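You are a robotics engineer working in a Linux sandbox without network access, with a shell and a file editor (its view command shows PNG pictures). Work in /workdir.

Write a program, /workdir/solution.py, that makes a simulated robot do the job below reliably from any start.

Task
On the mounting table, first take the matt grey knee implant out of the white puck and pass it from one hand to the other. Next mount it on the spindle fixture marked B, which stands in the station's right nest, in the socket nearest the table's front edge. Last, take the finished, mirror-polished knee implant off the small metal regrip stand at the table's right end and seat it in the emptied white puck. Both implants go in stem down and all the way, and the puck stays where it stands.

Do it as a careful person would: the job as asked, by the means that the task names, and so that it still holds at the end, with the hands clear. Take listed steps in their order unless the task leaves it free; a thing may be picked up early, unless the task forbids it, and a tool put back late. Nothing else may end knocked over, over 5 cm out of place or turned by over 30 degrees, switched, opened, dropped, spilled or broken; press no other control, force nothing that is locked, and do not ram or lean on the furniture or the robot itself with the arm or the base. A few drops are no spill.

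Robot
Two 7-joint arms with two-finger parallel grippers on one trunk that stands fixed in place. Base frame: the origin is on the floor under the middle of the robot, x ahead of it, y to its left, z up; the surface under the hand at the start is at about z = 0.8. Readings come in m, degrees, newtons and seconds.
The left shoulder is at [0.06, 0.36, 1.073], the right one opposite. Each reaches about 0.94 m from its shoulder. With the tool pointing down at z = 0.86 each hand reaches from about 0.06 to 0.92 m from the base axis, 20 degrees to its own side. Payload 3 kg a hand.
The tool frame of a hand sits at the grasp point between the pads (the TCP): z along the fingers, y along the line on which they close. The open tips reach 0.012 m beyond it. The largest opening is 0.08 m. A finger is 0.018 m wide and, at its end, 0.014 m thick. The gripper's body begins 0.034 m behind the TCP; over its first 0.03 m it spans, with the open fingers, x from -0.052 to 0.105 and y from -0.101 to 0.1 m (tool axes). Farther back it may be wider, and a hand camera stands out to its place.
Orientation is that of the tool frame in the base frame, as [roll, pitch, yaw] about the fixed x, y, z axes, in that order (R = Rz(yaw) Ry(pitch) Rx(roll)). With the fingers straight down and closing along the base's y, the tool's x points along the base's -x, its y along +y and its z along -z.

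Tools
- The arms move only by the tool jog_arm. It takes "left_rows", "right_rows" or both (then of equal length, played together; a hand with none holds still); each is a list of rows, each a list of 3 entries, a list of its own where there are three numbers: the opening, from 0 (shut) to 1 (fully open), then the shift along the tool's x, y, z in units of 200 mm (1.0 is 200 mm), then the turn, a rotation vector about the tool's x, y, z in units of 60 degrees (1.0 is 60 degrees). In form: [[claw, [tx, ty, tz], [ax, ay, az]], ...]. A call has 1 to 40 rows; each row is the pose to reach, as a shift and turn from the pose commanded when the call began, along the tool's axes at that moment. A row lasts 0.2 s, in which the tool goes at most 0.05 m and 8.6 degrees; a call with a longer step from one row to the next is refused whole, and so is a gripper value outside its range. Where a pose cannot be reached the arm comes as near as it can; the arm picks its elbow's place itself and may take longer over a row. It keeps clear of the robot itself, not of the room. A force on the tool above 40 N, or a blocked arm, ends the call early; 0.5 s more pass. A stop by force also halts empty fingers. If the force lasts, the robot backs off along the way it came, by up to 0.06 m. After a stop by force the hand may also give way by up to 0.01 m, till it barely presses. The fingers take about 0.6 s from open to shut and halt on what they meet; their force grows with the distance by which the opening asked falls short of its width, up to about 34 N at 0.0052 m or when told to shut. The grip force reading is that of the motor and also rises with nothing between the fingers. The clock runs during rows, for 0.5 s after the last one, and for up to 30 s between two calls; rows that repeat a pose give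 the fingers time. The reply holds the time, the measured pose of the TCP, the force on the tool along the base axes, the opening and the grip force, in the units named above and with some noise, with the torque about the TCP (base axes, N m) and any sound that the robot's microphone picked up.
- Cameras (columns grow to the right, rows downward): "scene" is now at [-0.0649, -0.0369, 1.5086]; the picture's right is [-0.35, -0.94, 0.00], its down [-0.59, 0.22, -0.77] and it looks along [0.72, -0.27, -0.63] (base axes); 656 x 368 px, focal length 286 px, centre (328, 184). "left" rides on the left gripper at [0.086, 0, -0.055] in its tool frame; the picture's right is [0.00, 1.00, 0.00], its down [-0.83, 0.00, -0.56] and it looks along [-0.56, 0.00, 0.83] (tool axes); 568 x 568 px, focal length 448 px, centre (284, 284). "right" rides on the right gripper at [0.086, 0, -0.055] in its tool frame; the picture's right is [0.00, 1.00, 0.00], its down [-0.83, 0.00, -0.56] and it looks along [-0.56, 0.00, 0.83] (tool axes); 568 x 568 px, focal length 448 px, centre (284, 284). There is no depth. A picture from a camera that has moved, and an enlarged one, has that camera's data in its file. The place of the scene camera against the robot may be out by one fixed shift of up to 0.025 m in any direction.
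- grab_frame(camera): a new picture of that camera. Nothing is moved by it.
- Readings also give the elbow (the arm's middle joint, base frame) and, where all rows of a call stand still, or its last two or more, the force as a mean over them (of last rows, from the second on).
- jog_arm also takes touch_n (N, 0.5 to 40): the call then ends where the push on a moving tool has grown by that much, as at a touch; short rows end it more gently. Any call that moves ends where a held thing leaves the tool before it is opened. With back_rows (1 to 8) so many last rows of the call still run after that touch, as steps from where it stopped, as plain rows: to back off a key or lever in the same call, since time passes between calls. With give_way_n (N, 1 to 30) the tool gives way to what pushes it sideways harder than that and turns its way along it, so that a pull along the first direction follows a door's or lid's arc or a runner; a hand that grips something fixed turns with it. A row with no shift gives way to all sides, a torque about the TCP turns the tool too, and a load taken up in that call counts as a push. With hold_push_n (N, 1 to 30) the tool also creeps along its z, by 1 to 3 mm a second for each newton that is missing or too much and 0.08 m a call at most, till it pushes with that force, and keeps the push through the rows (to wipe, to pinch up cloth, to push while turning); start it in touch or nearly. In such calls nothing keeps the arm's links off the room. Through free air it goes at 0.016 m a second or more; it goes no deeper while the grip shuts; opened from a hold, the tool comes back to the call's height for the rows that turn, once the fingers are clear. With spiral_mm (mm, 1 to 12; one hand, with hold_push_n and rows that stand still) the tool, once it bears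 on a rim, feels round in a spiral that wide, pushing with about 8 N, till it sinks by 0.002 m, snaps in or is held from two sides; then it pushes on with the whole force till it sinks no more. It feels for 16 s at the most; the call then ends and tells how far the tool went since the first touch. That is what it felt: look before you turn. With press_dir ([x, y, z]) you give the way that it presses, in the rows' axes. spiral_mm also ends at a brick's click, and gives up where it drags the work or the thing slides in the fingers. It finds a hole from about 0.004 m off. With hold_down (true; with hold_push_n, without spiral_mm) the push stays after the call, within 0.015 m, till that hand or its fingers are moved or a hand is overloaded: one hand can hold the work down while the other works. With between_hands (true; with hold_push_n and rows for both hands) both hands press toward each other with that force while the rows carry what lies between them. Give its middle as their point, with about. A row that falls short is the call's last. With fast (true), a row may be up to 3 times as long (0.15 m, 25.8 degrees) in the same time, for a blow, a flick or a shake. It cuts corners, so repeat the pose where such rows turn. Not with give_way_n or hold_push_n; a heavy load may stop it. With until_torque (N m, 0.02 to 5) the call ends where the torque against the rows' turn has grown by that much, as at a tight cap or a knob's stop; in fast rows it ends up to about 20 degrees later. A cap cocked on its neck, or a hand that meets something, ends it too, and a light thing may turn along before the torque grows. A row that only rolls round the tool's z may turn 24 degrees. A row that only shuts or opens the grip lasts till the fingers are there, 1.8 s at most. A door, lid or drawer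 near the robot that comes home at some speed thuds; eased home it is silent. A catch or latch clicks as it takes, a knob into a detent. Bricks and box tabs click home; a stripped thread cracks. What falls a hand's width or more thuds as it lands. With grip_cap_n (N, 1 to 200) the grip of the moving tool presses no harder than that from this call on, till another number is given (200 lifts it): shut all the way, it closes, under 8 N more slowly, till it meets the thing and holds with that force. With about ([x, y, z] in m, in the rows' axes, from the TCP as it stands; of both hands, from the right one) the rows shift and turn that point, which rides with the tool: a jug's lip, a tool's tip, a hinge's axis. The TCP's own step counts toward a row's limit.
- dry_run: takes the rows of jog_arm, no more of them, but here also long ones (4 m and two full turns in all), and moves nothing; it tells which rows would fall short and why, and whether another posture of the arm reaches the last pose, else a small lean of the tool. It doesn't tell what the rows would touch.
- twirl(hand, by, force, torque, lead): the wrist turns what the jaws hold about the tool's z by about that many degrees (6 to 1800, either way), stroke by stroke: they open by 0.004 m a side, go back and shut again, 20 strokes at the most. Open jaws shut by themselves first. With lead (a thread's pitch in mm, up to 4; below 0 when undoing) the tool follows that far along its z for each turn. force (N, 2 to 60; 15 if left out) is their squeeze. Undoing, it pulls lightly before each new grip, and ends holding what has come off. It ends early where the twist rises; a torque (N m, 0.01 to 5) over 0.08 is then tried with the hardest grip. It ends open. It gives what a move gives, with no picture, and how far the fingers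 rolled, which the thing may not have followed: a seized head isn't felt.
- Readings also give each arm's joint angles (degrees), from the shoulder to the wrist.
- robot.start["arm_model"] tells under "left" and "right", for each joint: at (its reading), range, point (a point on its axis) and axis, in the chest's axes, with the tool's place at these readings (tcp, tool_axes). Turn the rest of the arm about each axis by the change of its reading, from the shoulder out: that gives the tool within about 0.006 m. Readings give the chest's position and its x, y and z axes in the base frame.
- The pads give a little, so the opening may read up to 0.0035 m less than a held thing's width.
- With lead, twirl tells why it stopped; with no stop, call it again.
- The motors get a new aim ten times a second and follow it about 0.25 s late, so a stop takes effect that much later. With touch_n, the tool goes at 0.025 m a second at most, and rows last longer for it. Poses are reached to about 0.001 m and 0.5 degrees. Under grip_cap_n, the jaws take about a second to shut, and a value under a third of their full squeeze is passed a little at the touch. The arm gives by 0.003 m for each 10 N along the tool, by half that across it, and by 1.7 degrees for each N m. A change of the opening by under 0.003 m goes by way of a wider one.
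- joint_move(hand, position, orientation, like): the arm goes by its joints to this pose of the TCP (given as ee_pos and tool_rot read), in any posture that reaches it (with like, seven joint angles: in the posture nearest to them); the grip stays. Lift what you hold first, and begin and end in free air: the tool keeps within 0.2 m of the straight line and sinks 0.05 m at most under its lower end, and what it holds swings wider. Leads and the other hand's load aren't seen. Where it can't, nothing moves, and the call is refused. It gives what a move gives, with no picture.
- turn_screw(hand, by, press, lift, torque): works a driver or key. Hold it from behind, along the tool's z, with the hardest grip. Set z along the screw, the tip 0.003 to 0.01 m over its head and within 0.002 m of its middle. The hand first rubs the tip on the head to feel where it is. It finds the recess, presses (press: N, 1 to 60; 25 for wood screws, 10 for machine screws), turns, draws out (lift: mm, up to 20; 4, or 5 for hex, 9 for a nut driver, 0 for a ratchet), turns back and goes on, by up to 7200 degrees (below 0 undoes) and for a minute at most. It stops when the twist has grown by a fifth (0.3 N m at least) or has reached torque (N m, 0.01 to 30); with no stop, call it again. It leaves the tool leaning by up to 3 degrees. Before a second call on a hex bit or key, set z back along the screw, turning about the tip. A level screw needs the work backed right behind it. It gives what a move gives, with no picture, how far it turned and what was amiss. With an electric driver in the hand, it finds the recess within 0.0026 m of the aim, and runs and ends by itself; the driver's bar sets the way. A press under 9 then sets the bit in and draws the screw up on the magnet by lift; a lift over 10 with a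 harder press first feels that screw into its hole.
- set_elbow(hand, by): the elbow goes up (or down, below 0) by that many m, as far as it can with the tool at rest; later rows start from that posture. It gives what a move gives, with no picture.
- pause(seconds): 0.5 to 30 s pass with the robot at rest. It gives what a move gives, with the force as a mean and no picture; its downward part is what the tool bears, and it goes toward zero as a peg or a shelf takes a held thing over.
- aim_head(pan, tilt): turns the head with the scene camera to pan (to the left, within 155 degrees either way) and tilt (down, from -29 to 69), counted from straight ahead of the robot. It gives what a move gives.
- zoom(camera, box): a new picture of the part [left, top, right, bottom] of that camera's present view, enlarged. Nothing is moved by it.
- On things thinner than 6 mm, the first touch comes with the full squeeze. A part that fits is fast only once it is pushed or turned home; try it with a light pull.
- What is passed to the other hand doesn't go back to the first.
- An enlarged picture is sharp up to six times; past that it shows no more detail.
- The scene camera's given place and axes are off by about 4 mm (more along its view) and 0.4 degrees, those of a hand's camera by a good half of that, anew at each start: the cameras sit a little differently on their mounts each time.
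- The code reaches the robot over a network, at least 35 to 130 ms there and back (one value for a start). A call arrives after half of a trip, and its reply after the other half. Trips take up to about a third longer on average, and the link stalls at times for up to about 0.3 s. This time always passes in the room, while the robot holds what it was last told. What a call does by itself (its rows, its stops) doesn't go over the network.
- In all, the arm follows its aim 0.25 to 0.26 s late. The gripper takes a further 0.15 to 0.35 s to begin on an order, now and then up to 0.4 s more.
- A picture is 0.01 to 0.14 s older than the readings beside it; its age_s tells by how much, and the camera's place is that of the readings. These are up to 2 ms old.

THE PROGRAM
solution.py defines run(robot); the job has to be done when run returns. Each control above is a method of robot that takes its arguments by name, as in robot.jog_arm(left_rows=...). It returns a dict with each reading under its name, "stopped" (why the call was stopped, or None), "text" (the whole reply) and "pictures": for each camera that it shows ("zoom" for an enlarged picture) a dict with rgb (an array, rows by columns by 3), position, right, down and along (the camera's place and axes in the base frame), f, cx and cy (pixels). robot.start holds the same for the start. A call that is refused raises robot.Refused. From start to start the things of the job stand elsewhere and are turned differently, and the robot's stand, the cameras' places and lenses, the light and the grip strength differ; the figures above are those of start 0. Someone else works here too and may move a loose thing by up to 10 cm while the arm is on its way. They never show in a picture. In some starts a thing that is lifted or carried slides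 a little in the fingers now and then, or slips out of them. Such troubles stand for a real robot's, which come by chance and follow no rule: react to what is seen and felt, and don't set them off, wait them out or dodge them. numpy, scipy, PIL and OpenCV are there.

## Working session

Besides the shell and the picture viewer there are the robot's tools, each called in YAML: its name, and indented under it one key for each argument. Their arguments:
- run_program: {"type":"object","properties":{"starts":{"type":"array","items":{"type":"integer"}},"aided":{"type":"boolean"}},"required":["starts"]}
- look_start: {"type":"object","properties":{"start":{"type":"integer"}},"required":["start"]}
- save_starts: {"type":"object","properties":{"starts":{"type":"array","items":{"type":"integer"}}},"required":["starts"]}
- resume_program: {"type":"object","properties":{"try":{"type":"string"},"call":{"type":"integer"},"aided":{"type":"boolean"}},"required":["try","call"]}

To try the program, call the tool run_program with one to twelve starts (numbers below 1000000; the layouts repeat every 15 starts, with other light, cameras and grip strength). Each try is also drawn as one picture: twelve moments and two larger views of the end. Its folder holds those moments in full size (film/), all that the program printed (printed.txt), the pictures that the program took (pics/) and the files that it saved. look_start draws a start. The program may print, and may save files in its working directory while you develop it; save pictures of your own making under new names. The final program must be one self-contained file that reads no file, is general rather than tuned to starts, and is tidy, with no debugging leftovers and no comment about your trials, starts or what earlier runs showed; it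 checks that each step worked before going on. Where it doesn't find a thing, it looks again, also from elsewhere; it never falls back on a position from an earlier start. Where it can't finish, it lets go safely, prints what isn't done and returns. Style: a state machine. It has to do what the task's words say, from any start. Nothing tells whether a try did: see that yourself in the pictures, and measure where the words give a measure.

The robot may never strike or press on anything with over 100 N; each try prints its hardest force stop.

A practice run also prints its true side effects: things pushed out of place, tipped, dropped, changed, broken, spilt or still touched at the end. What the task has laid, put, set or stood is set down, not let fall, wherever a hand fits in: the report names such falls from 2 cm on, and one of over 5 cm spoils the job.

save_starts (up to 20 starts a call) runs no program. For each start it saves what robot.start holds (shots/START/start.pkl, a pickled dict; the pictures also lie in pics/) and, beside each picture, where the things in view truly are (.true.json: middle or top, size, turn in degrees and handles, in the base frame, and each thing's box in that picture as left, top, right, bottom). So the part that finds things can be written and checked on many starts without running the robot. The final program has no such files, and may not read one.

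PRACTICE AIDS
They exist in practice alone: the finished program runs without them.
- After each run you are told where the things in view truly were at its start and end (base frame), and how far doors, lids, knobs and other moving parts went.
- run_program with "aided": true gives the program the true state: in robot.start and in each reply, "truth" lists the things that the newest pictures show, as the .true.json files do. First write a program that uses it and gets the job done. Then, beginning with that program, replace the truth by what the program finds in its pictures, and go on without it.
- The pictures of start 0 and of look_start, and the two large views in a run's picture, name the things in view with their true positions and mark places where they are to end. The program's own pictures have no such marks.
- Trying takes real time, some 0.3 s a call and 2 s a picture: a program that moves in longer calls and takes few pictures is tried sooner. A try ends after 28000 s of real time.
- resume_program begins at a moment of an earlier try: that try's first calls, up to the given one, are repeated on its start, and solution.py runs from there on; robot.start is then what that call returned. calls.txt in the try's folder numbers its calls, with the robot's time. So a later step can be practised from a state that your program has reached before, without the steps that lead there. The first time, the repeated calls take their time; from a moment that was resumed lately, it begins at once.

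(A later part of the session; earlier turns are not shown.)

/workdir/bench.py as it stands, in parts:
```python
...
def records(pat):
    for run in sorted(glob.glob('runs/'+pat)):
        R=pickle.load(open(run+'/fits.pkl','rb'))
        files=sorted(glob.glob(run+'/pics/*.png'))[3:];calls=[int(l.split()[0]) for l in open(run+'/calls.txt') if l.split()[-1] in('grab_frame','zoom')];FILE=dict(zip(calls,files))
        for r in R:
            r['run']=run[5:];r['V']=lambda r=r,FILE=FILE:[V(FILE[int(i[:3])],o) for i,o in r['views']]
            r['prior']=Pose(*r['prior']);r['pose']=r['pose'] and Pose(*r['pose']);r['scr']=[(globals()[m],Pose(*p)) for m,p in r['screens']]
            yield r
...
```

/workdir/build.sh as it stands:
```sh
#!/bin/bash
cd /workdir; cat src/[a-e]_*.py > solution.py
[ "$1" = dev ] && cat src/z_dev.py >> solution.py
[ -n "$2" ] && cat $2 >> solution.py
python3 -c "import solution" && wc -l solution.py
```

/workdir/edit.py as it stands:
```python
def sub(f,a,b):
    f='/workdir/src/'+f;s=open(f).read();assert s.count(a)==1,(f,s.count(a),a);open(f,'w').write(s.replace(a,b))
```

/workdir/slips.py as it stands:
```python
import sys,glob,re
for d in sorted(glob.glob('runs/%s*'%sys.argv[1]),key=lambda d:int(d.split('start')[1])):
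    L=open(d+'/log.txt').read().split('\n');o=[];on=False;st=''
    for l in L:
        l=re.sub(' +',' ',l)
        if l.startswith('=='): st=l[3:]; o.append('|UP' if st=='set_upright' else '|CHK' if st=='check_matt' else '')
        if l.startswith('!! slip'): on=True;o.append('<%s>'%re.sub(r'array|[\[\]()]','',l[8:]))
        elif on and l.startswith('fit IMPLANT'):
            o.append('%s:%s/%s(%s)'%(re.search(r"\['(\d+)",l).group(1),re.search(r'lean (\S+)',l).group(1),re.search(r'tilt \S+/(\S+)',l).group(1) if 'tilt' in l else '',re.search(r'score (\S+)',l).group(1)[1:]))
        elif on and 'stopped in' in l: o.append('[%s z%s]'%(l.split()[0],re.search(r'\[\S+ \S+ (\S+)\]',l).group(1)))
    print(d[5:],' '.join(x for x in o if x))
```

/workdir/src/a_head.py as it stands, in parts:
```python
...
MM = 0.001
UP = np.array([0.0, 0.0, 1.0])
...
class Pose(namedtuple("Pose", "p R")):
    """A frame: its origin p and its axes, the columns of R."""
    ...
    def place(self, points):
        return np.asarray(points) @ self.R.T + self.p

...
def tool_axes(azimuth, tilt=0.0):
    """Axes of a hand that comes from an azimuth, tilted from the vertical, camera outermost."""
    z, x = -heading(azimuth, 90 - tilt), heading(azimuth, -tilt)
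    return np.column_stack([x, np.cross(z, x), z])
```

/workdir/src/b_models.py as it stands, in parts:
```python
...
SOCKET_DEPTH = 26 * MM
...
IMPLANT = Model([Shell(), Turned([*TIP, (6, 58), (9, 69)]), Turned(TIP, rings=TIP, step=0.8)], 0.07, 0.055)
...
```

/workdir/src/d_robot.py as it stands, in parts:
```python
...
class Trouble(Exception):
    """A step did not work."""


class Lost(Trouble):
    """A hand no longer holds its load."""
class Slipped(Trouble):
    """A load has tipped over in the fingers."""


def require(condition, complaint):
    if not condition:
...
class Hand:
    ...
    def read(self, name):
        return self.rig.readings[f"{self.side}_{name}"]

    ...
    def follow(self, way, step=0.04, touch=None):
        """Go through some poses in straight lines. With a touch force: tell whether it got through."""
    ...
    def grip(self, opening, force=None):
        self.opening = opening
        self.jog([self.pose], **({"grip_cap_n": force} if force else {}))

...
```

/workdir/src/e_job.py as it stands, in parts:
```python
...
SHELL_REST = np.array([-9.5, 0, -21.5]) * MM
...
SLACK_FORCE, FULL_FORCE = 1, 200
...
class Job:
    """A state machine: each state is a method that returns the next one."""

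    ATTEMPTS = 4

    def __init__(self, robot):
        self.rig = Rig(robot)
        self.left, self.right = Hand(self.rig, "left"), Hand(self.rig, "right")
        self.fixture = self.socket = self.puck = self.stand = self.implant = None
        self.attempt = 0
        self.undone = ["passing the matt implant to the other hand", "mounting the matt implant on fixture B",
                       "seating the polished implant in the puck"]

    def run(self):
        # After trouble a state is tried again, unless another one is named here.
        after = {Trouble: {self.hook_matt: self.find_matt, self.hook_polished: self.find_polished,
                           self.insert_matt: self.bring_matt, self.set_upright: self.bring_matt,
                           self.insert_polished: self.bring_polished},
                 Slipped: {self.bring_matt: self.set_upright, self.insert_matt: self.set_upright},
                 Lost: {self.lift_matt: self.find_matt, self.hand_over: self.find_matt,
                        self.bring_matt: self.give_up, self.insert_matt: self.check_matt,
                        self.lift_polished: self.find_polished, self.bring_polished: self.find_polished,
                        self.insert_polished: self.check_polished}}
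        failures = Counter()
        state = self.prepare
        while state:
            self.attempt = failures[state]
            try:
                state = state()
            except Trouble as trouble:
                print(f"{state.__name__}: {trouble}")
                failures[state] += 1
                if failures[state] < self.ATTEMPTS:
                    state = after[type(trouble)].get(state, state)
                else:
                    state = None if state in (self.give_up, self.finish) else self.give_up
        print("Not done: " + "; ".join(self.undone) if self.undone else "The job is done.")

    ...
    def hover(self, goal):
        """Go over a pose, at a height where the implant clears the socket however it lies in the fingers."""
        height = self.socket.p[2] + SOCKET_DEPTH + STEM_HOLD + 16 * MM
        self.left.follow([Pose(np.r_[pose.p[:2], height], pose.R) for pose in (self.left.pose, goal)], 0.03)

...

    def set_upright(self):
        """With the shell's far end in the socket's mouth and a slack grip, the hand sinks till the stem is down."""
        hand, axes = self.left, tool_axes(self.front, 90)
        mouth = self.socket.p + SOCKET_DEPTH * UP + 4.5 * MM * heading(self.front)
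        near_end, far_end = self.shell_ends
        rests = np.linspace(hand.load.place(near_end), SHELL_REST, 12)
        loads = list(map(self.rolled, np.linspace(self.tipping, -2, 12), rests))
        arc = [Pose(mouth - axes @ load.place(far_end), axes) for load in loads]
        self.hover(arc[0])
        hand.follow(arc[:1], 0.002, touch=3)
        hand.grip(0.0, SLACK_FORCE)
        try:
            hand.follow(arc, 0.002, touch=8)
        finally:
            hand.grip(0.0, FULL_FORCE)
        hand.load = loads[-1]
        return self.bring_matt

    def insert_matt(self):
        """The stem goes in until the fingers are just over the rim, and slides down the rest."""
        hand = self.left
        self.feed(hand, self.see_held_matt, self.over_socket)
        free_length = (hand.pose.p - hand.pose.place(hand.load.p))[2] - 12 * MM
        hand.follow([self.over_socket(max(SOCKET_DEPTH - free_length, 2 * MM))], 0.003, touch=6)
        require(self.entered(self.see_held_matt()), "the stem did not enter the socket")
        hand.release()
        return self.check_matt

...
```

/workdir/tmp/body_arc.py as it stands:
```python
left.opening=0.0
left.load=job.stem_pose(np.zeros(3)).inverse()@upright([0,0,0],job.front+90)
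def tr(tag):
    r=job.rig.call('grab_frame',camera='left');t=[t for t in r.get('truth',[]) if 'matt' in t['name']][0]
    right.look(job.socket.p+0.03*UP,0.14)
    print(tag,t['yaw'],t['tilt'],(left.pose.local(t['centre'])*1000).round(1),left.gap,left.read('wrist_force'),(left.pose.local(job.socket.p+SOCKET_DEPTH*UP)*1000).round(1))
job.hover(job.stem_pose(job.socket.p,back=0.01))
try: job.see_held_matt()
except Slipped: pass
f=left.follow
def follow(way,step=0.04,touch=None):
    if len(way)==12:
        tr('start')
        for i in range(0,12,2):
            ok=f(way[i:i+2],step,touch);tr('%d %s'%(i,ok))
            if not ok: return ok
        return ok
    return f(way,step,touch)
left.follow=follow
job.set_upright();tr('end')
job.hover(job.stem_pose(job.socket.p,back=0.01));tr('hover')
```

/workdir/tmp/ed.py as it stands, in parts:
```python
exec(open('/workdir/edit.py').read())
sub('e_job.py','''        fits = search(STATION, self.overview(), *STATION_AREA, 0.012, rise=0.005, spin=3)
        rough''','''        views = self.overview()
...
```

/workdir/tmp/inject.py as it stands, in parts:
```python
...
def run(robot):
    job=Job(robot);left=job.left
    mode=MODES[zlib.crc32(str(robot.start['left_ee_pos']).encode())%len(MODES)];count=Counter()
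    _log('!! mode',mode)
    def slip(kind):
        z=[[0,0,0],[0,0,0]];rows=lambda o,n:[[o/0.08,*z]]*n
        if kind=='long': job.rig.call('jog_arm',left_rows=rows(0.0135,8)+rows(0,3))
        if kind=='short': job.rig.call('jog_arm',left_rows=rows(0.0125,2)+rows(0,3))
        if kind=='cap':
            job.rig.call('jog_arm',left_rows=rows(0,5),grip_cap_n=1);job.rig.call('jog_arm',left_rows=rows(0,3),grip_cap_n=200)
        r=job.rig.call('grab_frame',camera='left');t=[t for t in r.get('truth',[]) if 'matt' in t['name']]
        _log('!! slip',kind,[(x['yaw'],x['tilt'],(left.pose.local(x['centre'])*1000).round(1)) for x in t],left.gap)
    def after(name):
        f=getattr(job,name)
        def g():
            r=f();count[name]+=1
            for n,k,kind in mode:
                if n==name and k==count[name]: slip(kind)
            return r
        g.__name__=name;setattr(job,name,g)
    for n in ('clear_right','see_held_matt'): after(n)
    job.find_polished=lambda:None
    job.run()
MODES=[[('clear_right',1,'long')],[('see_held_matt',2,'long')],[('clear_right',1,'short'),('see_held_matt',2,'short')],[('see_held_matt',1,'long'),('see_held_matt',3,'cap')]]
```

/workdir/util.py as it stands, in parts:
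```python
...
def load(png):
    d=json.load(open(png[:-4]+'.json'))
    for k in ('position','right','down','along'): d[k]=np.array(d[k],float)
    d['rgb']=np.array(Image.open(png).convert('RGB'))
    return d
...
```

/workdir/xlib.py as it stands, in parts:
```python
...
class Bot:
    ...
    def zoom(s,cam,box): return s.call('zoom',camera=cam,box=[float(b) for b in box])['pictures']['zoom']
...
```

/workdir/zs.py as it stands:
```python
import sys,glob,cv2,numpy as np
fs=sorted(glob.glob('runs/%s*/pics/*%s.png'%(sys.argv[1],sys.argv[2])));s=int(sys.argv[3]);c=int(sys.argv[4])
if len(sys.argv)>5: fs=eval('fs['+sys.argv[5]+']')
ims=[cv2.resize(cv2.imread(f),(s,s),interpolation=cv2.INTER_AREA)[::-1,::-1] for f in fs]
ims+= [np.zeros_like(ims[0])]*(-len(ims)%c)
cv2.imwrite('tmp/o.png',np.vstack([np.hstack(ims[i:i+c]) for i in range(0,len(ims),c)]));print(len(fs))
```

resume_program:
  try: "062_start6"
  call: 47
  aided: true

```text
start 6: the program crashed; ended at 97 s after 5 calls; force stops 0; side effects: casting is still touched; picture: runs/064_start6/film.png
truly, at the start (base frame, m): matt knee implant middle [0.552, -0.25, 0.859], turned -90.0 degrees; fixture B socket 1 top [0.745, 0.04, 1.03], turned -110.0 degrees; polished knee implant middle [0.595, -0.6, 1.029], turned -30.0 degrees; white puck socket top [0.552, -0.25, 0.82], turned -90.0 degrees; spindle fixture middle [0.8, 0.04, 1.19], turned -90.0 degrees
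truly, at the end (base frame, m): matt knee implant middle [0.722, 0.041, 1.092], turned -93.0 degrees; fixture B socket 1 top [0.745, 0.04, 1.03], turned -110.0 degrees; white puck socket top [0.553, -0.25, 0.82], turned -90.0 degrees; spindle fixture middle [0.8, 0.04, 1.19], turned -90.0 degrees; right turning nest middle [0.8, 0.04, 0.959], turned to -0.0 degrees (shut 0.0, open 360.0); catch tray middle [0.717, 0.03, 0.807], turned -90.0 degrees; spindle fixture middle [0.8, 0.36, 1.19], turned -90.0 degrees; left turning nest middle [0.8, 0.36, 0.959], turned to 0.0 degrees (shut 0.0, open 360.0); carrier puck middle [0.553, -0.25, 0.823], turned -90.0 degrees; catch tray middle [0.717, 0.35, 0.807], turned -90.0 degrees
truly, parts that move: right turning nest turns from 0 (shut) to 360 (open) degrees: -0 at the start, -0 to -0 on the way, -0 at the end; left turning nest turns from 0 (shut) to 360 (open) degrees: 0 at the start, 0 to 0 on the way, 0 at the end
Traceback (most recent call last):
  File "solution.py", line 1228, in run
    try: job.see_held_matt()
         ~~~~~~~~~~~~~~~~~^^
  File "solution.py", line 978, in see_held_matt
    implant = self.implant = self.see_matt(guesses, (2, 4, 4), (6, 1.5, 5), toppled)
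                             ~~~~~~~~~~~~~^^^^^^^^^^^^^^^^^^^^^^^^^^^^^^^^^^^^^^^^^^
  File "solution.py", line 946, in see_matt
    implant = confirm(IMPLANT, views, guesses, shift, spin, "the matt implant",
  File "solution.py", line 1197, in confirm
    got = _confirm(model, views, guesses, shift, spin, what, screens, *a, **k); return got
  File "solution.py", line 679, in confirm
    require(fit.score > least, f"{what} is not seen where it was expected")
    ~~~~~~~^^^^^^^^^^^^^^^^^^^^^^^^^^^^^^^^^^^^^^^^^^^^^^^^^^^^^^^^^^^^^^^^
  File "solution.py", line 457, in require
    raise Trouble(complaint)
<run_path>.Trouble: the matt implant is not seen where it was expected
```

```bash
cd /workdir && grep "fit IMP" runs/064_start6/log.txt; python3 zs.py 064_start6 zoom 400 4 '-8:'
```

```text
fit IMPLANT ['002_left', '003_zoom'] score 0.28 p [ 682.    41.9 1075.9] yaw -92.8 lean 67.5 ERR [-4.  -0.7 -1.1] yaw 0.2 tilt 67.5/67 moved [  1.2 -51.5   2.5] n/f 0.09 0.11 0.11 0.10 0.17 0.15 0.25 0.26 0.27 0.25 0.28
1
```

View /workdir/tmp/o.png

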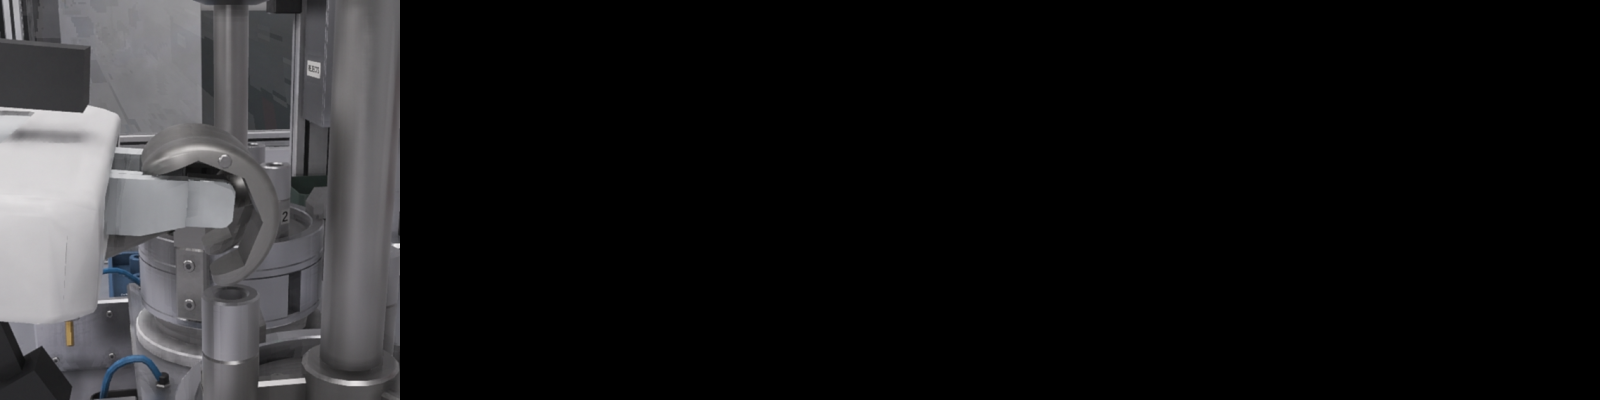

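```bash
cd /workdir && python3 - <<'E'
s=open('resume.py').read()
s=s.replace("for r in R:\n    for i,o","for r in pickle.load(open('runs/%s/fits.pkl'%run,'rb')):\n    for i,o")
open('resume.py','w').write(s)
E
python3 resume.py 062_start6 47 tmp/body_arc.py && ./build.sh dev tmp/extra.py
```

```text
1242 solution.py
```

resume_program:
  try: "062_start6"
  call: 47
  aided: true

```text
start 6: the program ran to its end; ended at 132 s after 34 calls; force stops 0; side effects: casting is still touched; picture: runs/065_start6/film.png
truly, at the start (base frame, m): matt knee implant middle [0.552, -0.25, 0.859], turned -90.0 degrees; fixture B socket 1 top [0.745, 0.04, 1.03], turned -110.0 degrees; polished knee implant middle [0.595, -0.6, 1.029], turned -30.0 degrees; white puck socket top [0.552, -0.25, 0.82], turned -90.0 degrees; spindle fixture middle [0.8, 0.04, 1.19], turned -90.0 degrees
truly, at the end (base frame, m): matt knee implant middle [0.738, 0.04, 1.11], turned -93.0 degrees; fixture B socket 1 top [0.745, 0.04, 1.03], turned -110.0 degrees; white puck socket top [0.553, -0.25, 0.82], turned -90.0 degrees; spindle fixture middle [0.8, 0.04, 1.19], turned -90.0 degrees; right turning nest middle [0.8, 0.04, 0.959], turned to -0.1 degrees (shut 0.0, open 360.0); catch tray middle [0.717, 0.03, 0.807], turned -90.0 degrees; spindle fixture middle [0.8, 0.36, 1.19], turned -90.0 degrees; left turning nest middle [0.8, 0.36, 0.959], turned to 0.0 degrees (shut 0.0, open 360.0); carrier puck middle [0.553, -0.25, 0.823], turned -90.0 degrees; catch tray middle [0.717, 0.35, 0.807], turned -90.0 degrees
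truly, parts that move: right turning nest turns from 0 (shut) to 360 (open) degrees: -0 at the start, -0.1 to -0 on the way, -0.1 at the end; left turning nest turns from 0 (shut) to 360 (open) degrees: 0 at the start, 0 to 0 on the way, 0 at the end
start -93.0 62 [ 9.2 -0.5 -8.5] 0.0117 [-0.8, -0.2, -3.2] [31.3 19.4 12.6]
0 True -93.0 55 [ 7.1 -0.3 -7.2] 0.0117 [-0.7, -3.3, 1.2] [25.  18.8 16. ]
2 True -93.0 42 [ 4.4 -0.4 -4.3] 0.0117 [0.7, -1.1, -0.9] [17.4 18.7 21.9]
4 True -94.0 32 [ 1.6  0.  -1.5] 0.0118 [0.6, -0.5, -0.8] [10.7 18.3 26.7]
6 True -92.0 20 [-2.7 -0.   1. ] 0.0117 [1.2, 2.6, -0.4] [ 0.4 19.1 28.3]
8 True -93.0 5 [-8.4 -0.2  4.1] 0.0116 [1.6, 0.1, -0.3] [-11.3  19.1  31.3]
10 True -94.0 4 [-12.2   0.4   4.4] 0.0117 [0.6, -0.6, 0.4] [-19.1  18.5  29.7]
end -94.0 4 [-12.1  -0.4   4.4] 0.0115 [-0.1, -1.7, 0.2] [-19.1  18.8  29.5]
hover -93.0 2 [-11.4  -0.1   4.4] 0.0114 [0.0, -0.4, -3.2] [41.7  0.1 16.6]
```

```bash
cd /workdir && grep "fit IMP" runs/065_start6/log.txt; python3 zs.py 065_start6 zoom 400 4 '1:9'
```

```text
fit IMPLANT ['002_left', '003_zoom'] score 0.36 p [ 687.5   42.7 1076.3] yaw -93.2 lean 67.3 ERR [ 0.4 -0.2 -0.6] yaw -0.2 tilt 67.3/67 moved [  0.  -47.    3.4] n/f 0.09 0.13 0.11 0.17 0.15 0.16 0.34 0.34 0.35 0.35 0.36
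8
```

View /workdir/tmp/o.png

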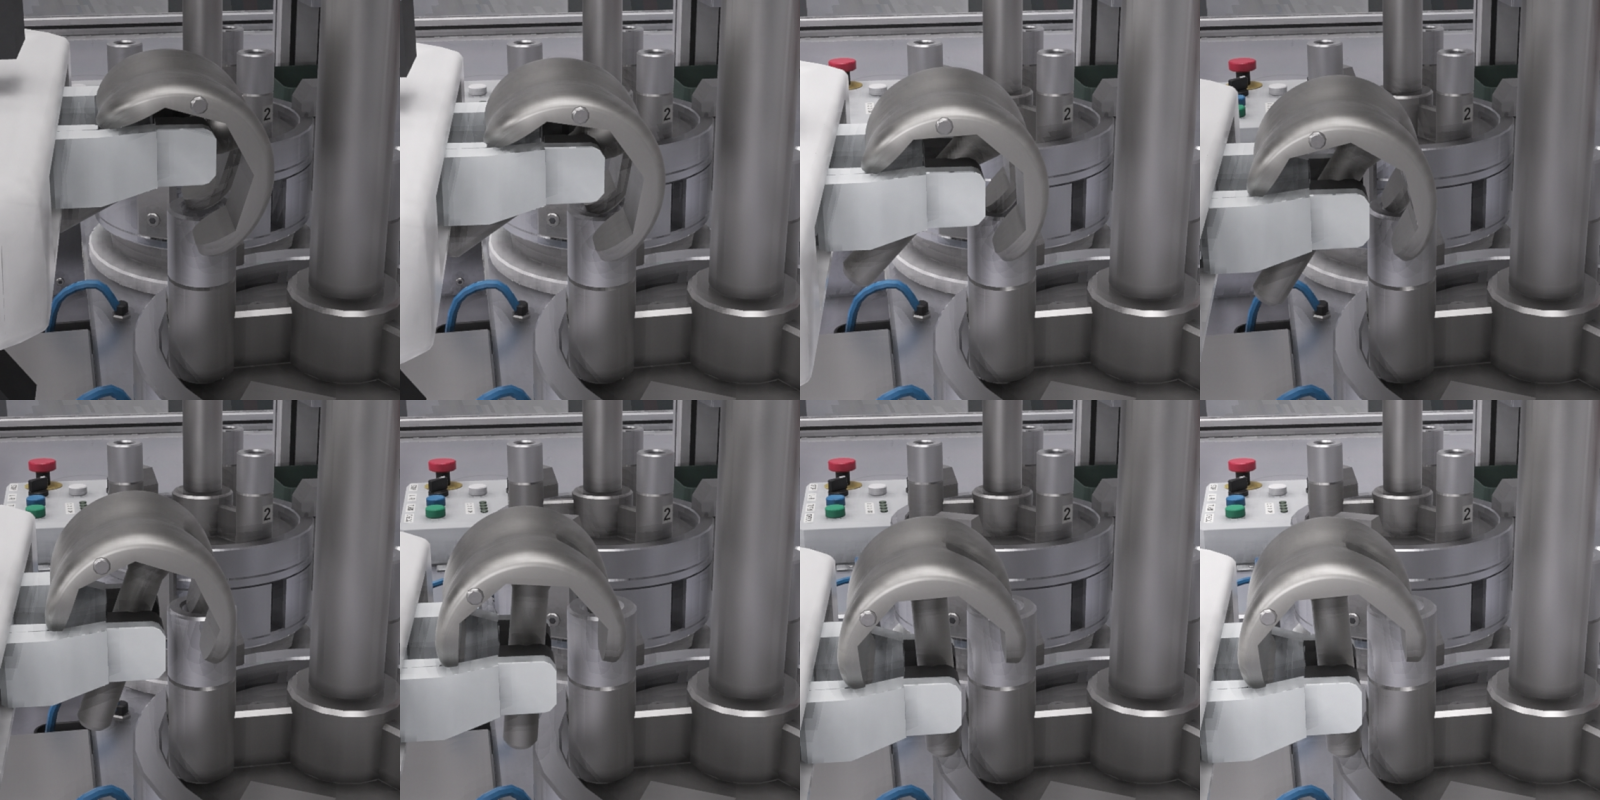

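```bash
cd /workdir && python3 - <<'E'
from edit import sub
s=open('src/e_job.py').read()
a=s.index('    def set_upright(self):');b=s.index('    def insert_matt(self):')
s=s[:a]+'''    def set_upright(self):
        """With the shell's far end in the socket's mouth and a slack grip, the hand sinks till the stem is down."""
        hand, axes = self.left, tool_axes(self.front, 90)
        near_end, far_end = self.shell_ends
        rests = np.linspace(hand.load.place(near_end), SHELL_REST, 16)
        loads = list(map(self.rolled, np.linspace(self.tipping, -1, 16), rests))
        # The mouth's way in the tool frame; it keeps ahead of the fingertips as they pass the rim.
        way = np.array([load.place(far_end) for load in loads])
        way[:, 2] = np.maximum(way[:, 2], np.interp(way[:, 0], [12 * MM, 34 * MM], [27.5 * MM, 0]))
        arc = [Pose(self.socket.p + SOCKET_DEPTH * UP - axes @ mouth, axes) for mouth in way]
        self.hover(arc[0])
        hand.follow(arc[:1], 0.002, touch=3)
        hand.grip(0.0, SLACK_FORCE)
        try:
            hand.follow(arc, 0.0015, touch=8)
        finally:
            hand.grip(0.0, FULL_FORCE)
        hand.load = loads[-1]
        return self.bring_matt

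'''+s[b:]
open('src/e_job.py','w').write(s)
sub('e_job.py','''    ATTEMPTS = 4

''','')
sub('e_job.py','failures[state] < self.ATTEMPTS','failures[state] < trouble.attempts')
sub('d_robot.py','''    """A step did not work."""
''','''    """A step did not work."""

    attempts = 4
''')
sub('d_robot.py','''    """A load has tipped over in the fingers."""
''','''    """A load has tipped over in the fingers."""

    attempts = 7
''')
E
sed -i 's/len(way)==12/len(way)==16/; s/range(0,12,2)/range(0,16,4)/; s/way\[i:i+2\]/way[i:i+4]/' tmp/body_arc.py
python3 - <<'E'
s=open('/workdir/tmp/inject.py').read()
s=s.replace("    job.find_polished=lambda:None\n","    job.check_matt=lambda:None\n")
s+='''
MODES=[[('clear_right',1,'long'),('see_held_matt',1,'long'),('see_held_matt',2,'short'),('see_held_matt',3,'long')]]
for _e in (Trouble,Slipped): _e.attempts=12
'''
open('/workdir/tmp/inject2.py','w').write(s)
E
./build.sh dev tmp/inject2.py
```

```text
1246 solution.py
```

run_program:
  starts: [0,5,6,7,10,11]
  aided: true

```text
start 0: the program ran to its end; ended at 392 s after 151 calls; force stops 0; side effects: none; picture: runs/066_start0/film.png
truly, at the start (base frame, m): matt knee implant middle [0.53, -0.3, 0.859], turned -90.0 degrees; fixture B socket 1 top [0.845, -0.01, 1.03], turned -110.0 degrees; polished knee implant middle [0.695, -0.65, 1.029], turned -30.0 degrees; white puck socket top [0.53, -0.3, 0.82], turned -90.0 degrees; spindle fixture middle [0.9, -0.01, 1.19], turned -90.0 degrees
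truly, at the end (base frame, m): matt knee implant middle [0.602, -0.137, 0.837], turned -40.0 degrees; fixture B socket 1 top [0.845, -0.01, 1.03], turned -110.0 degrees; polished knee implant middle [0.695, -0.65, 1.029], turned -30.0 degrees; white puck socket top [0.53, -0.3, 0.82], turned -90.0 degrees; carrier puck middle [0.53, -0.3, 0.823], turned -90.0 degrees; catch tray middle [0.695, -0.02, 0.807], turned -90.0 degrees; right turning nest middle [0.9, -0.01, 0.959], turned to 0.1 degrees (shut 0.0, open 360.0)
truly, parts that move: right turning nest turns from 0 (shut) to 360 (open) degrees: -0 at the start, -0.1 to 0.1 on the way, 0.1 at the end; left turning nest turns from 0 (shut) to 360 (open) degrees: 0 at the start, 0 to 0 on the way, 0 at the end; middle table drawer slides from 0 (shut) to 380 (open) mm: 0 at the start, 0 to 0 on the way, 0 at the end; right table drawer slides from 0 (shut) to 380 (open) mm: 0 at the start, 0 to 0 on the way, 0 at the end
bring_matt: the matt implant has tipped over in the fingers
insert_matt: the matt implant has tipped over in the fingers
bring_matt: the matt implant has tipped over in the fingers
insert_matt: the matt implant has tipped over in the fingers
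bring_matt: the matt implant has tipped over in the fingers
insert_matt: the matt implant is not seen where it was expected
bring_matt: the matt implant has tipped over in the fingers
bring_matt: the matt implant is not seen where it was expected
bring_matt: the matt implant is not seen where it was expected
bring_matt: the matt implant is not seen where it was expected
bring_matt: the matt implant is not seen where it was expected
bring_matt: the matt implant is not seen where it was expected
bring_matt: the matt implant has tipped over in the fingers
bring_matt: the matt implant is not seen where it was expected
bring_matt: the matt implant is not seen where it was expected
give_up: the left hand was stopped: stopped in row 10 (left hand): the held thing left the tool; the commanded pose is now the measured one
Not done: mounting the matt implant on fixture B; seating the polished implant in the puck

start 5: the program ran to its end; ended at 243 s after 98 calls; force stops 0; side effects: catch tray right was pushed out of place; casting was dropped, not set down; picture: runs/066_start5/film.png
truly, at the start (base frame, m): matt knee implant middle [0.505, -0.3, 0.859], turned -90.0 degrees; fixture B socket 1 top [0.845, -0.01, 1.03], turned -110.0 degrees; polished knee implant middle [0.695, -0.65, 1.029], turned -30.0 degrees; white puck socket top [0.505, -0.3, 0.82], turned -90.0 degrees
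truly, at the end (base frame, m): matt knee implant middle [0.755, 0.044, 0.837], turned -39.0 degrees; fixture B socket 1 top [0.845, -0.01, 1.03], turned -110.0 degrees; polished knee implant middle [0.695, -0.65, 1.029], turned -30.0 degrees; white puck socket top [0.505, -0.3, 0.82], turned -90.0 degrees; catch tray middle [0.572, 0.002, 0.807], turned -54.0 degrees; right turning nest middle [0.9, -0.01, 0.959], turned to 0.1 degrees (shut 0.0, open 360.0); spindle fixture middle [0.9, -0.01, 1.19], turned -90.0 degrees; left turning nest middle [0.9, 0.31, 0.959], turned to 0.0 degrees (shut 0.0, open 360.0); spindle fixture middle [0.9, 0.31, 1.19], turned -90.0 degrees; middle table drawer middle [0.62, 0.257, 0.665], slid to 0.0 (shut 0.0, open 0.38)
truly, parts that move: right turning nest turns from 0 (shut) to 360 (open) degrees: -0 at the start, -0 to 0.1 on the way, 0.1 at the end; left turning nest turns from 0 (shut) to 360 (open) degrees: 0 at the start, 0 to 0 on the way, 0 at the end; middle table drawer slides from 0 (shut) to 380 (open) mm: 0 at the start, 0 to 0 on the way, 0 at the end; right table drawer slides from 0 (shut) to 380 (open) mm: 0 at the start, 0 to 0 on the way, 0 at the end
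bring_matt: the matt implant has tipped over in the fingers
insert_matt: the matt implant has tipped over in the fingers
bring_matt: the matt implant has tipped over in the fingers
insert_matt: the matt implant has tipped over in the fingers
bring_matt: the matt implant has left the fingers
Not done: mounting the matt implant on fixture B; seating the polished implant in the puck

start 6: the program ran to its end; ended at 383 s after 143 calls; force stops 0; side effects: casting is still touched; picture: runs/066_start6/film.png
truly, at the start (base frame, m): matt knee implant middle [0.552, -0.25, 0.859], turned -90.0 degrees; fixture B socket 1 top [0.745, 0.04, 1.03], turned -110.0 degrees; polished knee implant middle [0.595, -0.6, 1.029], turned -30.0 degrees; white puck socket top [0.552, -0.25, 0.82], turned -90.0 degrees; spindle fixture middle [0.8, 0.04, 1.19], turned -90.0 degrees
truly, at the end (base frame, m): matt knee implant middle [0.487, 0.15, 1.052], turned -20.0 degrees; fixture B socket 1 top [0.745, 0.04, 1.03], turned -110.0 degrees; polished knee implant middle [0.595, -0.6, 1.029], turned -30.0 degrees; white puck socket top [0.552, -0.25, 0.82], turned -90.0 degrees; right turning nest middle [0.8, 0.04, 0.959], turned to -0.2 degrees (shut 0.0, open 360.0); spindle fixture middle [0.8, 0.04, 1.19], turned -90.0 degrees; catch tray middle [0.717, 0.03, 0.807], turned -90.0 degrees; left turning nest middle [0.8, 0.36, 0.959], turned to 0.0 degrees (shut 0.0, open 360.0); catch tray middle [0.717, 0.35, 0.807], turned -90.0 degrees; spindle fixture middle [0.8, 0.36, 1.19], turned -90.0 degrees; middle table drawer middle [0.52, 0.307, 0.665], slid to 0.0 (shut 0.0, open 0.38); carrier puck middle [0.552, -0.25, 0.823], turned -90.0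 degrees
truly, parts that move: right turning nest turns from 0 (shut) to 360 (open) degrees: -0 at the start, -0.2 to -0 on the way, -0.2 at the end; left turning nest turns from 0 (shut) to 360 (open) degrees: 0 at the start, 0 to 0 on the way, 0 at the end; middle table drawer slides from 0 (shut) to 380 (open) mm: 0 at the start, 0 to 0 on the way, 0 at the end; right table drawer slides from 0 (shut) to 380 (open) mm: 0 at the start, 0 to 0 on the way, 0 at the end
bring_matt: the matt implant has tipped over in the fingers
insert_matt: the matt implant has tipped over in the fingers
insert_matt: the matt implant has tipped over in the fingers
bring_matt: the matt implant has tipped over in the fingers
bring_matt: the matt implant has tipped over in the fingers
bring_matt: the matt implant is not seen where it was expected
bring_matt: the matt implant is not seen where it was expected
bring_matt: the matt implant has tipped over in the fingers
bring_matt: the matt implant has tipped over in the fingers
bring_matt: the matt implant has tipped over in the fingers
bring_matt: the matt implant has tipped over in the fingers
bring_matt: the matt implant has left the fingers
Not done: mounting the matt implant on fixture B; seating the polished implant in the puck

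start 7: the program ran to its end; ended at 382 s after 160 calls; force stops 0; side effects: none; picture: runs/066_start7/film.png
truly, at the start (base frame, m): matt knee implant middle [0.536, -0.25, 0.859], turned -90.0 degrees; fixture B socket 1 top [0.845, 0.04, 1.03], turned -110.0 degrees; polished knee implant middle [0.695, -0.6, 1.029], turned -30.0 degrees; white puck socket top [0.536, -0.25, 0.82], turned -90.0 degrees; spindle fixture middle [0.9, 0.04, 1.19], turned -90.0 degrees; right turning nest middle [0.9, 0.04, 0.959], turned to -0.0 degrees (shut 0.0, open 360.0)
truly, at the end (base frame, m): matt knee implant middle [0.843, 0.041, 1.069], turned -108.0 degrees; fixture B socket 1 top [0.845, 0.04, 1.03], turned -110.0 degrees; white puck socket top [0.536, -0.249, 0.82], turned -90.0 degrees; right turning nest middle [0.9, 0.04, 0.959], turned to 0.1 degrees (shut 0.0, open 360.0); spindle fixture middle [0.9, 0.04, 1.19], turned -90.0 degrees; catch tray middle [0.701, 0.03, 0.807], turned -90.0 degrees; left turning nest middle [0.9, 0.36, 0.959], turned to 0.0 degrees (shut 0.0, open 360.0); spindle fixture middle [0.9, 0.36, 1.19], turned -90.0 degrees; catch tray middle [0.701, 0.35, 0.807], turned -90.0 degrees
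truly, parts that move: right turning nest turns from 0 (shut) to 360 (open) degrees: -0 at the start, -0 to 0.1 on the way, 0.1 at the end; left turning nest turns from 0 (shut) to 360 (open) degrees: 0 at the start, 0 to 0 on the way, 0 at the end; middle table drawer slides from 0 (shut) to 380 (open) mm: 0 at the start, 0 to 0 on the way, 0 at the end; right table drawer slides from 0 (shut) to 380 (open) mm: 0 at the start, 0 to 0 on the way, 0 at the end
bring_matt: the matt implant has tipped over in the fingers
insert_matt: the matt implant has tipped over in the fingers
bring_matt: the matt implant has tipped over in the fingers
insert_matt: the matt implant has tipped over in the fingers
bring_matt: the matt implant has tipped over in the fingers
insert_matt: the matt implant is not seen where it was expected
bring_matt: the matt implant is not seen where it was expected
bring_matt: the matt implant is not seen where it was expected
bring_matt: the matt implant has tipped over in the fingers
Not done: mounting the matt implant on fixture B; seating the polished implant in the puck

start 10: the program ran to its end; ended at 259 s after 107 calls; force stops 0; side effects: none; picture: runs/066_start10/film.png
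truly, at the start (base frame, m): matt knee implant middle [0.593, -0.25, 0.859], turned -90.0 degrees; fixture B socket 1 top [0.795, 0.04, 1.03], turned -110.0 degrees; polished knee implant middle [0.645, -0.6, 1.029], turned -30.0 degrees; white puck socket top [0.593, -0.25, 0.82], turned -90.0 degrees; spindle fixture middle [0.85, 0.04, 1.19], turned -90.0 degrees; right turning nest middle [0.85, 0.04, 0.959], turned to -0.0 degrees (shut 0.0, open 360.0)
truly, at the end (base frame, m): matt knee implant middle [0.793, 0.04, 1.069], turned -95.0 degrees; fixture B socket 1 top [0.795, 0.04, 1.03], turned -110.0 degrees; white puck socket top [0.593, -0.25, 0.82], turned -90.0 degrees; right turning nest middle [0.85, 0.04, 0.959], turned to 0.2 degrees (shut 0.0, open 360.0); spindle fixture middle [0.85, 0.04, 1.19], turned -90.0 degrees; catch tray middle [0.758, 0.03, 0.807], turned -90.0 degrees; left turning nest middle [0.85, 0.36, 0.959], turned to 0.0 degrees (shut 0.0, open 360.0); spindle fixture middle [0.85, 0.36, 1.19], turned -90.0 degrees; catch tray middle [0.758, 0.35, 0.807], turned -90.0 degrees; carrier puck middle [0.593, -0.25, 0.823], turned -90.0 degrees
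truly, parts that move: right turning nest turns from 0 (shut) to 360 (open) degrees: -0 at the start, -0 to 0.2 on the way, 0.2 at the end; left turning nest turns from 0 (shut) to 360 (open) degrees: 0 at the start, 0 to 0 on the way, 0 at the end; middle table drawer slides from 0 (shut) to 380 (open) mm: 0 at the start, 0 to 0 on the way, 0 at the end; right table drawer slides from 0 (shut) to 380 (open) mm: 0 at the start, 0 to 0 on the way, 0 at the end
bring_matt: the matt implant has tipped over in the fingers
insert_matt: the matt implant has tipped over in the fingers
insert_matt: the matt implant has tipped over in the fingers
insert_matt: the matt implant has tipped over in the fingers
Not done: mounting the matt implant on fixture B; seating the polished implant in the puck

start 11: the program ran to its end; ended at 272 s after 110 calls; force stops 0; side effects: none; picture: runs/066_start11/film.png
truly, at the start (base frame, m): matt knee implant middle [0.454, -0.3, 0.859], turned -90.0 degrees; fixture B socket 1 top [0.795, -0.01, 1.03], turned -110.0 degrees; polished knee implant middle [0.645, -0.65, 1.029], turned -30.0 degrees; white puck socket top [0.454, -0.3, 0.82], turned -90.0 degrees
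truly, at the end (base frame, m): matt knee implant middle [0.794, -0.01, 1.069], turned -90.0 degrees; fixture B socket 1 top [0.795, -0.01, 1.03], turned -110.0 degrees; white puck socket top [0.454, -0.3, 0.82], turned -90.0 degrees; right turning nest middle [0.85, -0.01, 0.959], turned to -0.1 degrees (shut 0.0, open 360.0); spindle fixture middle [0.85, -0.01, 1.19], turned -90.0 degrees; catch tray middle [0.619, -0.02, 0.807], turned -90.0 degrees; left turning nest middle [0.85, 0.31, 0.959], turned to 0.0 degrees (shut 0.0, open 360.0); spindle fixture middle [0.85, 0.31, 1.19], turned -90.0 degrees; catch tray middle [0.619, 0.3, 0.807], turned -90.0 degrees
truly, parts that move: right turning nest turns from 0 (shut) to 360 (open) degrees: -0 at the start, -0.1 to -0 on the way, -0.1 at the end; left turning nest turns from 0 (shut) to 360 (open) degrees: 0 at the start, 0 to 0 on the way, 0 at the end; middle table drawer slides from 0 (shut) to 380 (open) mm: 0 at the start, 0 to 0 on the way, 0 at the end; right table drawer slides from 0 (shut) to 380 (open) mm: 0 at the start, 0 to 0 on the way, 0 at the end
bring_matt: the matt implant has tipped over in the fingers
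insert_matt: the matt implant has tipped over in the fingers
insert_matt: the matt implant has tipped over in the fingers
insert_matt: the matt implant is not seen where it was expected
bring_matt: the matt implant has tipped over in the fingers
Not done: mounting the matt implant on fixture B; seating the polished implant in the puck
```

```bash
cd /workdir && python3 slips.py 066
```

```text
Traceback (most recent call last):
  File "/workdir/slips.py", line 10, in <module>
    elif on and 'stopped in' in l: o.append('[%s z%s]'%(l.split()[0],re.search(r'\[\S+ \S+ (\S+)\]',l).group(1)))
                                                                     ^^^^^^^^^^^^^^^^^^^^^^^^^^^^^^^^^^^^^^^
AttributeError: 'NoneType' object has no attribute 'group'
```

```bash
cd /workdir && sed -i "s/elif on and 'stopped in' in l:/elif on and 'stopped in' in l and l[0]==' ':/" slips.py && python3 slips.py 066
```

```text
066_start0 <long -98.0, 67,  9.1, 0.3, -8.5 0.0121> 049:67.2/67(.40) |UP [52 z1.0863] 058:1.2/1(.46) <long -100.0, 68,  9.3, -0.3, -7.5 0.0116> 063:67.3/67(.40) |UP [68 z1.0675] 071:47.0/47(.46) |UP 079:6.8/7(.46) <short -90.0, 40, -2.3, 0.2, -1.2 0.0116> 084:33.3/34(.39) |UP 092:11.8/12(.43) |UP 100:4.6/5(.47) <long -93.0, 73,  9.8, -0.8, -4.5 0.013> 105:34.9/67(.23) 108:72.1/72(.45) |UP [111 z1.0877] [114 z1.0416] 117:31.4/31(.25) 120:31.8/31(.27) 123:32.4/31(.27) 126:31.1/31(.27) 129:31.6/30(.28) 132:31.6/31(.31) |UP [135 z1.0583] 140:18.0/37(.16) 143:34.3/38(.20) [149 z0.88]
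066_start5 <long -100.0, 66,  8.9, -0.3, -9.7 0.0118> 050:66.6/66(.34) |UP 059:0.5/2(.43) <long -99.0, 69,  9.2, -0.5, -7.6 0.012> 064:68.1/68(.36) |UP [69 z1.0679] 072:51.8/52(.45) |UP 080:1.4/1(.39) <short -101.0, 69,  9.5, 0.5, -7.  0.012> 085:70.0/70(.36) |UP [88 z1.0865] [91 z1.0362] [92 z1.0378]
066_start6 <long -93.0, 67,  8.7, -0.4, -8.1 0.0115> 048:67.6/68(.37) |UP 057:2.9/2(.44) <long -94.0, 68,  9.3, 0.1, -7.8 0.0118> 062:65.9/66(.35) |UP 071:4.2/3(.44) <short -94.0, 68,  9.3, -0.1, -8.  0.0115> 076:63.5/64(.34) |UP [82 z1.0483] 085:21.9/22(.32) |UP 093:13.5/13(.32) |UP [96 z1.0393] 101:18.6/19(.29) 104:19.7/20(.30) 107:17.0/19(.30) |UP 115:22.9/23(.30) |UP 123:23.7/23(.31) |UP 131:19.7/20(.34) |UP [137 z1.0367]
066_start7 <long -94.0, 67,  9.4, -0.2, -8.6 0.0116> 049:67.0/67(.41) |UP 058:1.4/2(.47) <long -90.0, 71,  9.7, -0.7, -4.9 0.012> 063:72.6/73(.42) |UP [66 z1.0875] [68 z1.0558] 071:26.6/26(.45) |UP 079:4.3/4(.41) <short -96.0, 70,  9.2, 0.8, -5.9 0.0123> 084:65.7/66(.43) |UP [89 z1.0479] 092:16.9/16(.48) |UP 100:5.5/5(.46) <long -86.0, 73,  9.5, -1.1, -3.  0.013> 105:25.6/68(.28) 108:72.4/72(.22) 111:80.4/73(.18) 114:73.3/73(.44) |UP [120 z1.0376] 123:1.4/1(.35) 126:0.7/0(.40) [128 z1.0813] 130:1.2/0(.40) [132 z1.0794] 134:1.2/1(.39) [136 z1.0804] 138:0.1/0(.39) [140 z1.0815] 142:0.6/1(.39) [144 z1.0786] 146:0.6/1(.39) [148 z1.078] 150:1.0/1(.40) [152 z1.0807] 154:0.3/1(.39) 158:0.8/1(.44)
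066_start10 <long -94.0, 67,  8.8, 0.7, -8.9 0.0119> 047:68.0/68(.39) |UP 056:0.5/1(.44) <long -89.0, 70,  8.9, -0.4, -6.6 0.0127> 061:69.6/70(.38) |UP 070:2.9/2(.43) <short -92.0, 68,  9.1, 0.1, -7.8 0.0122> 075:65.7/66(.34) |UP 084:1.6/1(.44) <long -89.0, 69,  9.7, -0.3, -7.6 0.0128> 089:67.1/67(.39) |UP 098:1.9/2(.46) 101:0.5/0(.42) 105:1.0/0(.42)
066_start11 <long -101.0, 68,  9.5, 0. , -8.2 0.0118> 047:68.6/68(.44) |UP [50 z1.0862] 056:1.7/2(.51) <long -99.0, 67,  9.5, -0.5, -8.6 0.0117> 061:66.0/66(.43) |UP 070:1.4/2(.39) <short -99.0, 71,  9.5, 0.1, -4.8 0.0117> 075:69.3/69(.43) |UP 084:2.2/2(.47) <long -103.0, 70,  9.4, 0.4, -6.4 0.0128> 089:10.5/72(.25) 092:70.6/70(.44) |UP 101:1.4/1(.48) 104:0.1/0(.51) 108:1.1/0(.46)
```

```bash
cd /workdir && p(){ grep -E "^   ($2) " runs/066_start$1/log.txt | sed -E 's/q \[[^]]*\]//; s/stopped in //; s/\(left hand\)//' | cut -c1-140; echo; }; p 0 '6[6-9]|11[1-5]'; p 5 '6[7-9]|70|8[7-9]|9[0-3]'; p 6 '79|8[0-3]|8[89]|9[01]'; p 7 '6[6-9]|8[7-9]|90'; python3 - <<'E'
import cv2,glob,numpy as np
def im(s,n):
    fs=sorted(glob.glob('runs/066_start%d/pics/*zoom.png'%s))
    L=[l for l in open('runs/066_start%d/log.txt'%s) if l.startswith('fit IMPLANT') and '_zoom' in l]
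    i=[k for k,l in enumerate(L) if "['%03d_left"%n in l][0]
    return cv2.resize(cv2.imread(fs[i+2]),(400,400),interpolation=cv2.INTER_AREA)[::-1,::-1]
ims=[im(*a) for a in [(0,71),(0,108),(0,117),(5,85),(6,76),(6,85),(6,101),(7,71)]]
cv2.imwrite('tmp/o.png',np.vstack([np.hstack(ims[:4]),np.hstack(ims[4:])]))
E
```

```text
   66 t152 jog left 9 [0.8337, -0.0273, 1.0874] g11.6 F [0.6, -0.5, -3.3]   
   67 t153 jog left 1 [0.8339, -0.0273, 1.0872] g12.2 F [-0.4, 0.4, -3.3]   
   68 t159 jog left 40 [0.814, -0.0252, 1.0675] g11.7 F [-0.8, 0.9, 0.4]  row 28 : the force on the tool changed by as much as was asked; th
   69 t160 jog left 1 [0.8139, -0.025, 1.0675] g11.9 F [-0.5, 0.5, -0.7]   
   111 t269 jog left 9 [0.8375, 0.0113, 1.0877] g12.9 F [0.3, 0.6, -1.8]  row 9 : the force on the tool changed by as much as was asked; the
   112 t271 jog left 1 [0.8376, 0.0113, 1.0877] g13.0 F [-0.8, -0.7, -3.1]   
   113 t279 jog left 40 [0.8205, 0.0112, 1.0477] g12.8 F [-0.8, 0.7, -1.5]   
   114 t281 jog left 12 [0.8184, 0.0118, 1.0416] g12.0 F [-0.5, 0.4, -3.6]  row 7 : the held thing left the tool; the commanded pose is now 
   115 t282 jog left 1 [0.8184, 0.0123, 1.0422] g11.9 F [0.0, 0.2, -2.6]   

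   67 t151 jog left 9 [0.8331, -0.0274, 1.0863] g12.0 F [0.3, -0.3, 1.5]   
   68 t152 jog left 1 [0.8327, -0.0277, 1.0854] g12.0 F [-1.0, -1.3, 0.1]   
   69 t159 jog left 40 [0.8152, -0.0238, 1.0679] g12.2 F [0.0, -0.1, 0.4]  row 28 : the force on the tool changed by as much as was asked; t
   70 t160 jog left 1 [0.8154, -0.0244, 1.0685] g11.7 F [0.4, 0.8, 1.4]   
   87 t214 jog left 4 [0.833, -0.0267, 1.1008] g11.9 F [0.4, 0.1, -3.2]   
   88 t217 jog left 10 [0.8321, -0.0283, 1.0865] g11.6 F [-0.3, 0.0, -0.3]  row 10 : the force on the tool changed by as much as was asked; 
   89 t218 jog left 1 [0.8321, -0.0283, 1.0864] g11.6 F [-0.3, -0.3, 0.0]   
   90 t227 jog left 40 [0.8149, -0.0241, 1.049] g13.3 F [0.7, 0.0, -1.8]   
   91 t230 jog left 12 [0.8139, -0.0243, 1.0362] g12.1 F [-1.3, 0.1, -2.7]  row 11 : the held thing left the tool; the commanded pose is now
   92 t231 jog left 1 [0.8143, -0.0238, 1.0378] g0.0 F [0.3, -0.2, -0.1]  row 1 : the held thing left the tool; the commanded pose is now th
   93 t233 jog left 6 [0.8323, -0.0077, 1.1001] g0.0 F [0.2, -0.6, 0.0]   

   79 t184 jog left 9 [0.7358, 0.0205, 1.0886] g11.5 F [1.0, 0.0, -3.2]   
   80 t185 jog left 1 [0.7359, 0.0205, 1.0885] g11.9 F [0.2, 0.4, -3.2]   
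   81 t193 jog left 40 [0.7153, 0.0231, 1.0519] g11.9 F [-1.6, 0.1, -0.8]   
   82 t196 jog left 15 [0.7168, 0.0225, 1.0483] g11.9 F [-1.9, -0.8, -2.8]  row 8 : the force on the tool changed by as much as was asked; t
   83 t197 jog left 1 [0.7165, 0.0226, 1.0484] g11.9 F [-0.1, 0.2, -0.6]   
   88 t217 jog left 27 [0.7159, 0.0235, 1.0515] g11.8 F [-0.4, 0.4, -2.9]   
   89 t218 jog left 1 [0.716, 0.0235, 1.0515] g11.8 F [0.5, -0.3, -3.8]   
   90 t222 jog left 18 [0.7168, 0.0254, 1.0377] g12.2 F [-2.8, 0.9, 1.1]   
   91 t224 jog left 1 [0.7168, 0.0251, 1.0379] g11.5 F [-1.5, 0.5, 1.2]   

   66 t147 jog left 10 [0.8353, 0.0594, 1.0875] g12.2 F [0.8, 0.4, 0.0]  row 10 : the force on the tool changed by as much as was asked; the
   67 t148 jog left 1 [0.8353, 0.0595, 1.0874] g12.7 F [0.1, 0.4, -0.9]   
   68 t156 jog left 40 [0.8183, 0.0605, 1.0558] g12.0 F [0.9, 1.0, 0.1]  row 34 : the held thing left the tool; the commanded pose is now th
   69 t157 jog left 1 [0.8185, 0.0607, 1.0562] g11.3 F [0.9, 0.5, 1.0]   
   87 t198 jog left 9 [0.8343, 0.0225, 1.0872] g12.0 F [-0.3, -0.3, -3.4]   
   88 t199 jog left 1 [0.8341, 0.0228, 1.0874] g12.8 F [0.6, 0.2, -3.3]   
   89 t208 jog left 40 [0.8168, 0.0233, 1.0479] g11.6 F [-0.2, -0.9, 0.1]  row 40 : the held thing left the tool; the commanded pose is now 
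   90 t209 jog left 1 [0.8168, 0.0233, 1.0479] g11.4 F [-0.1, 0.0, -0.3]   
```

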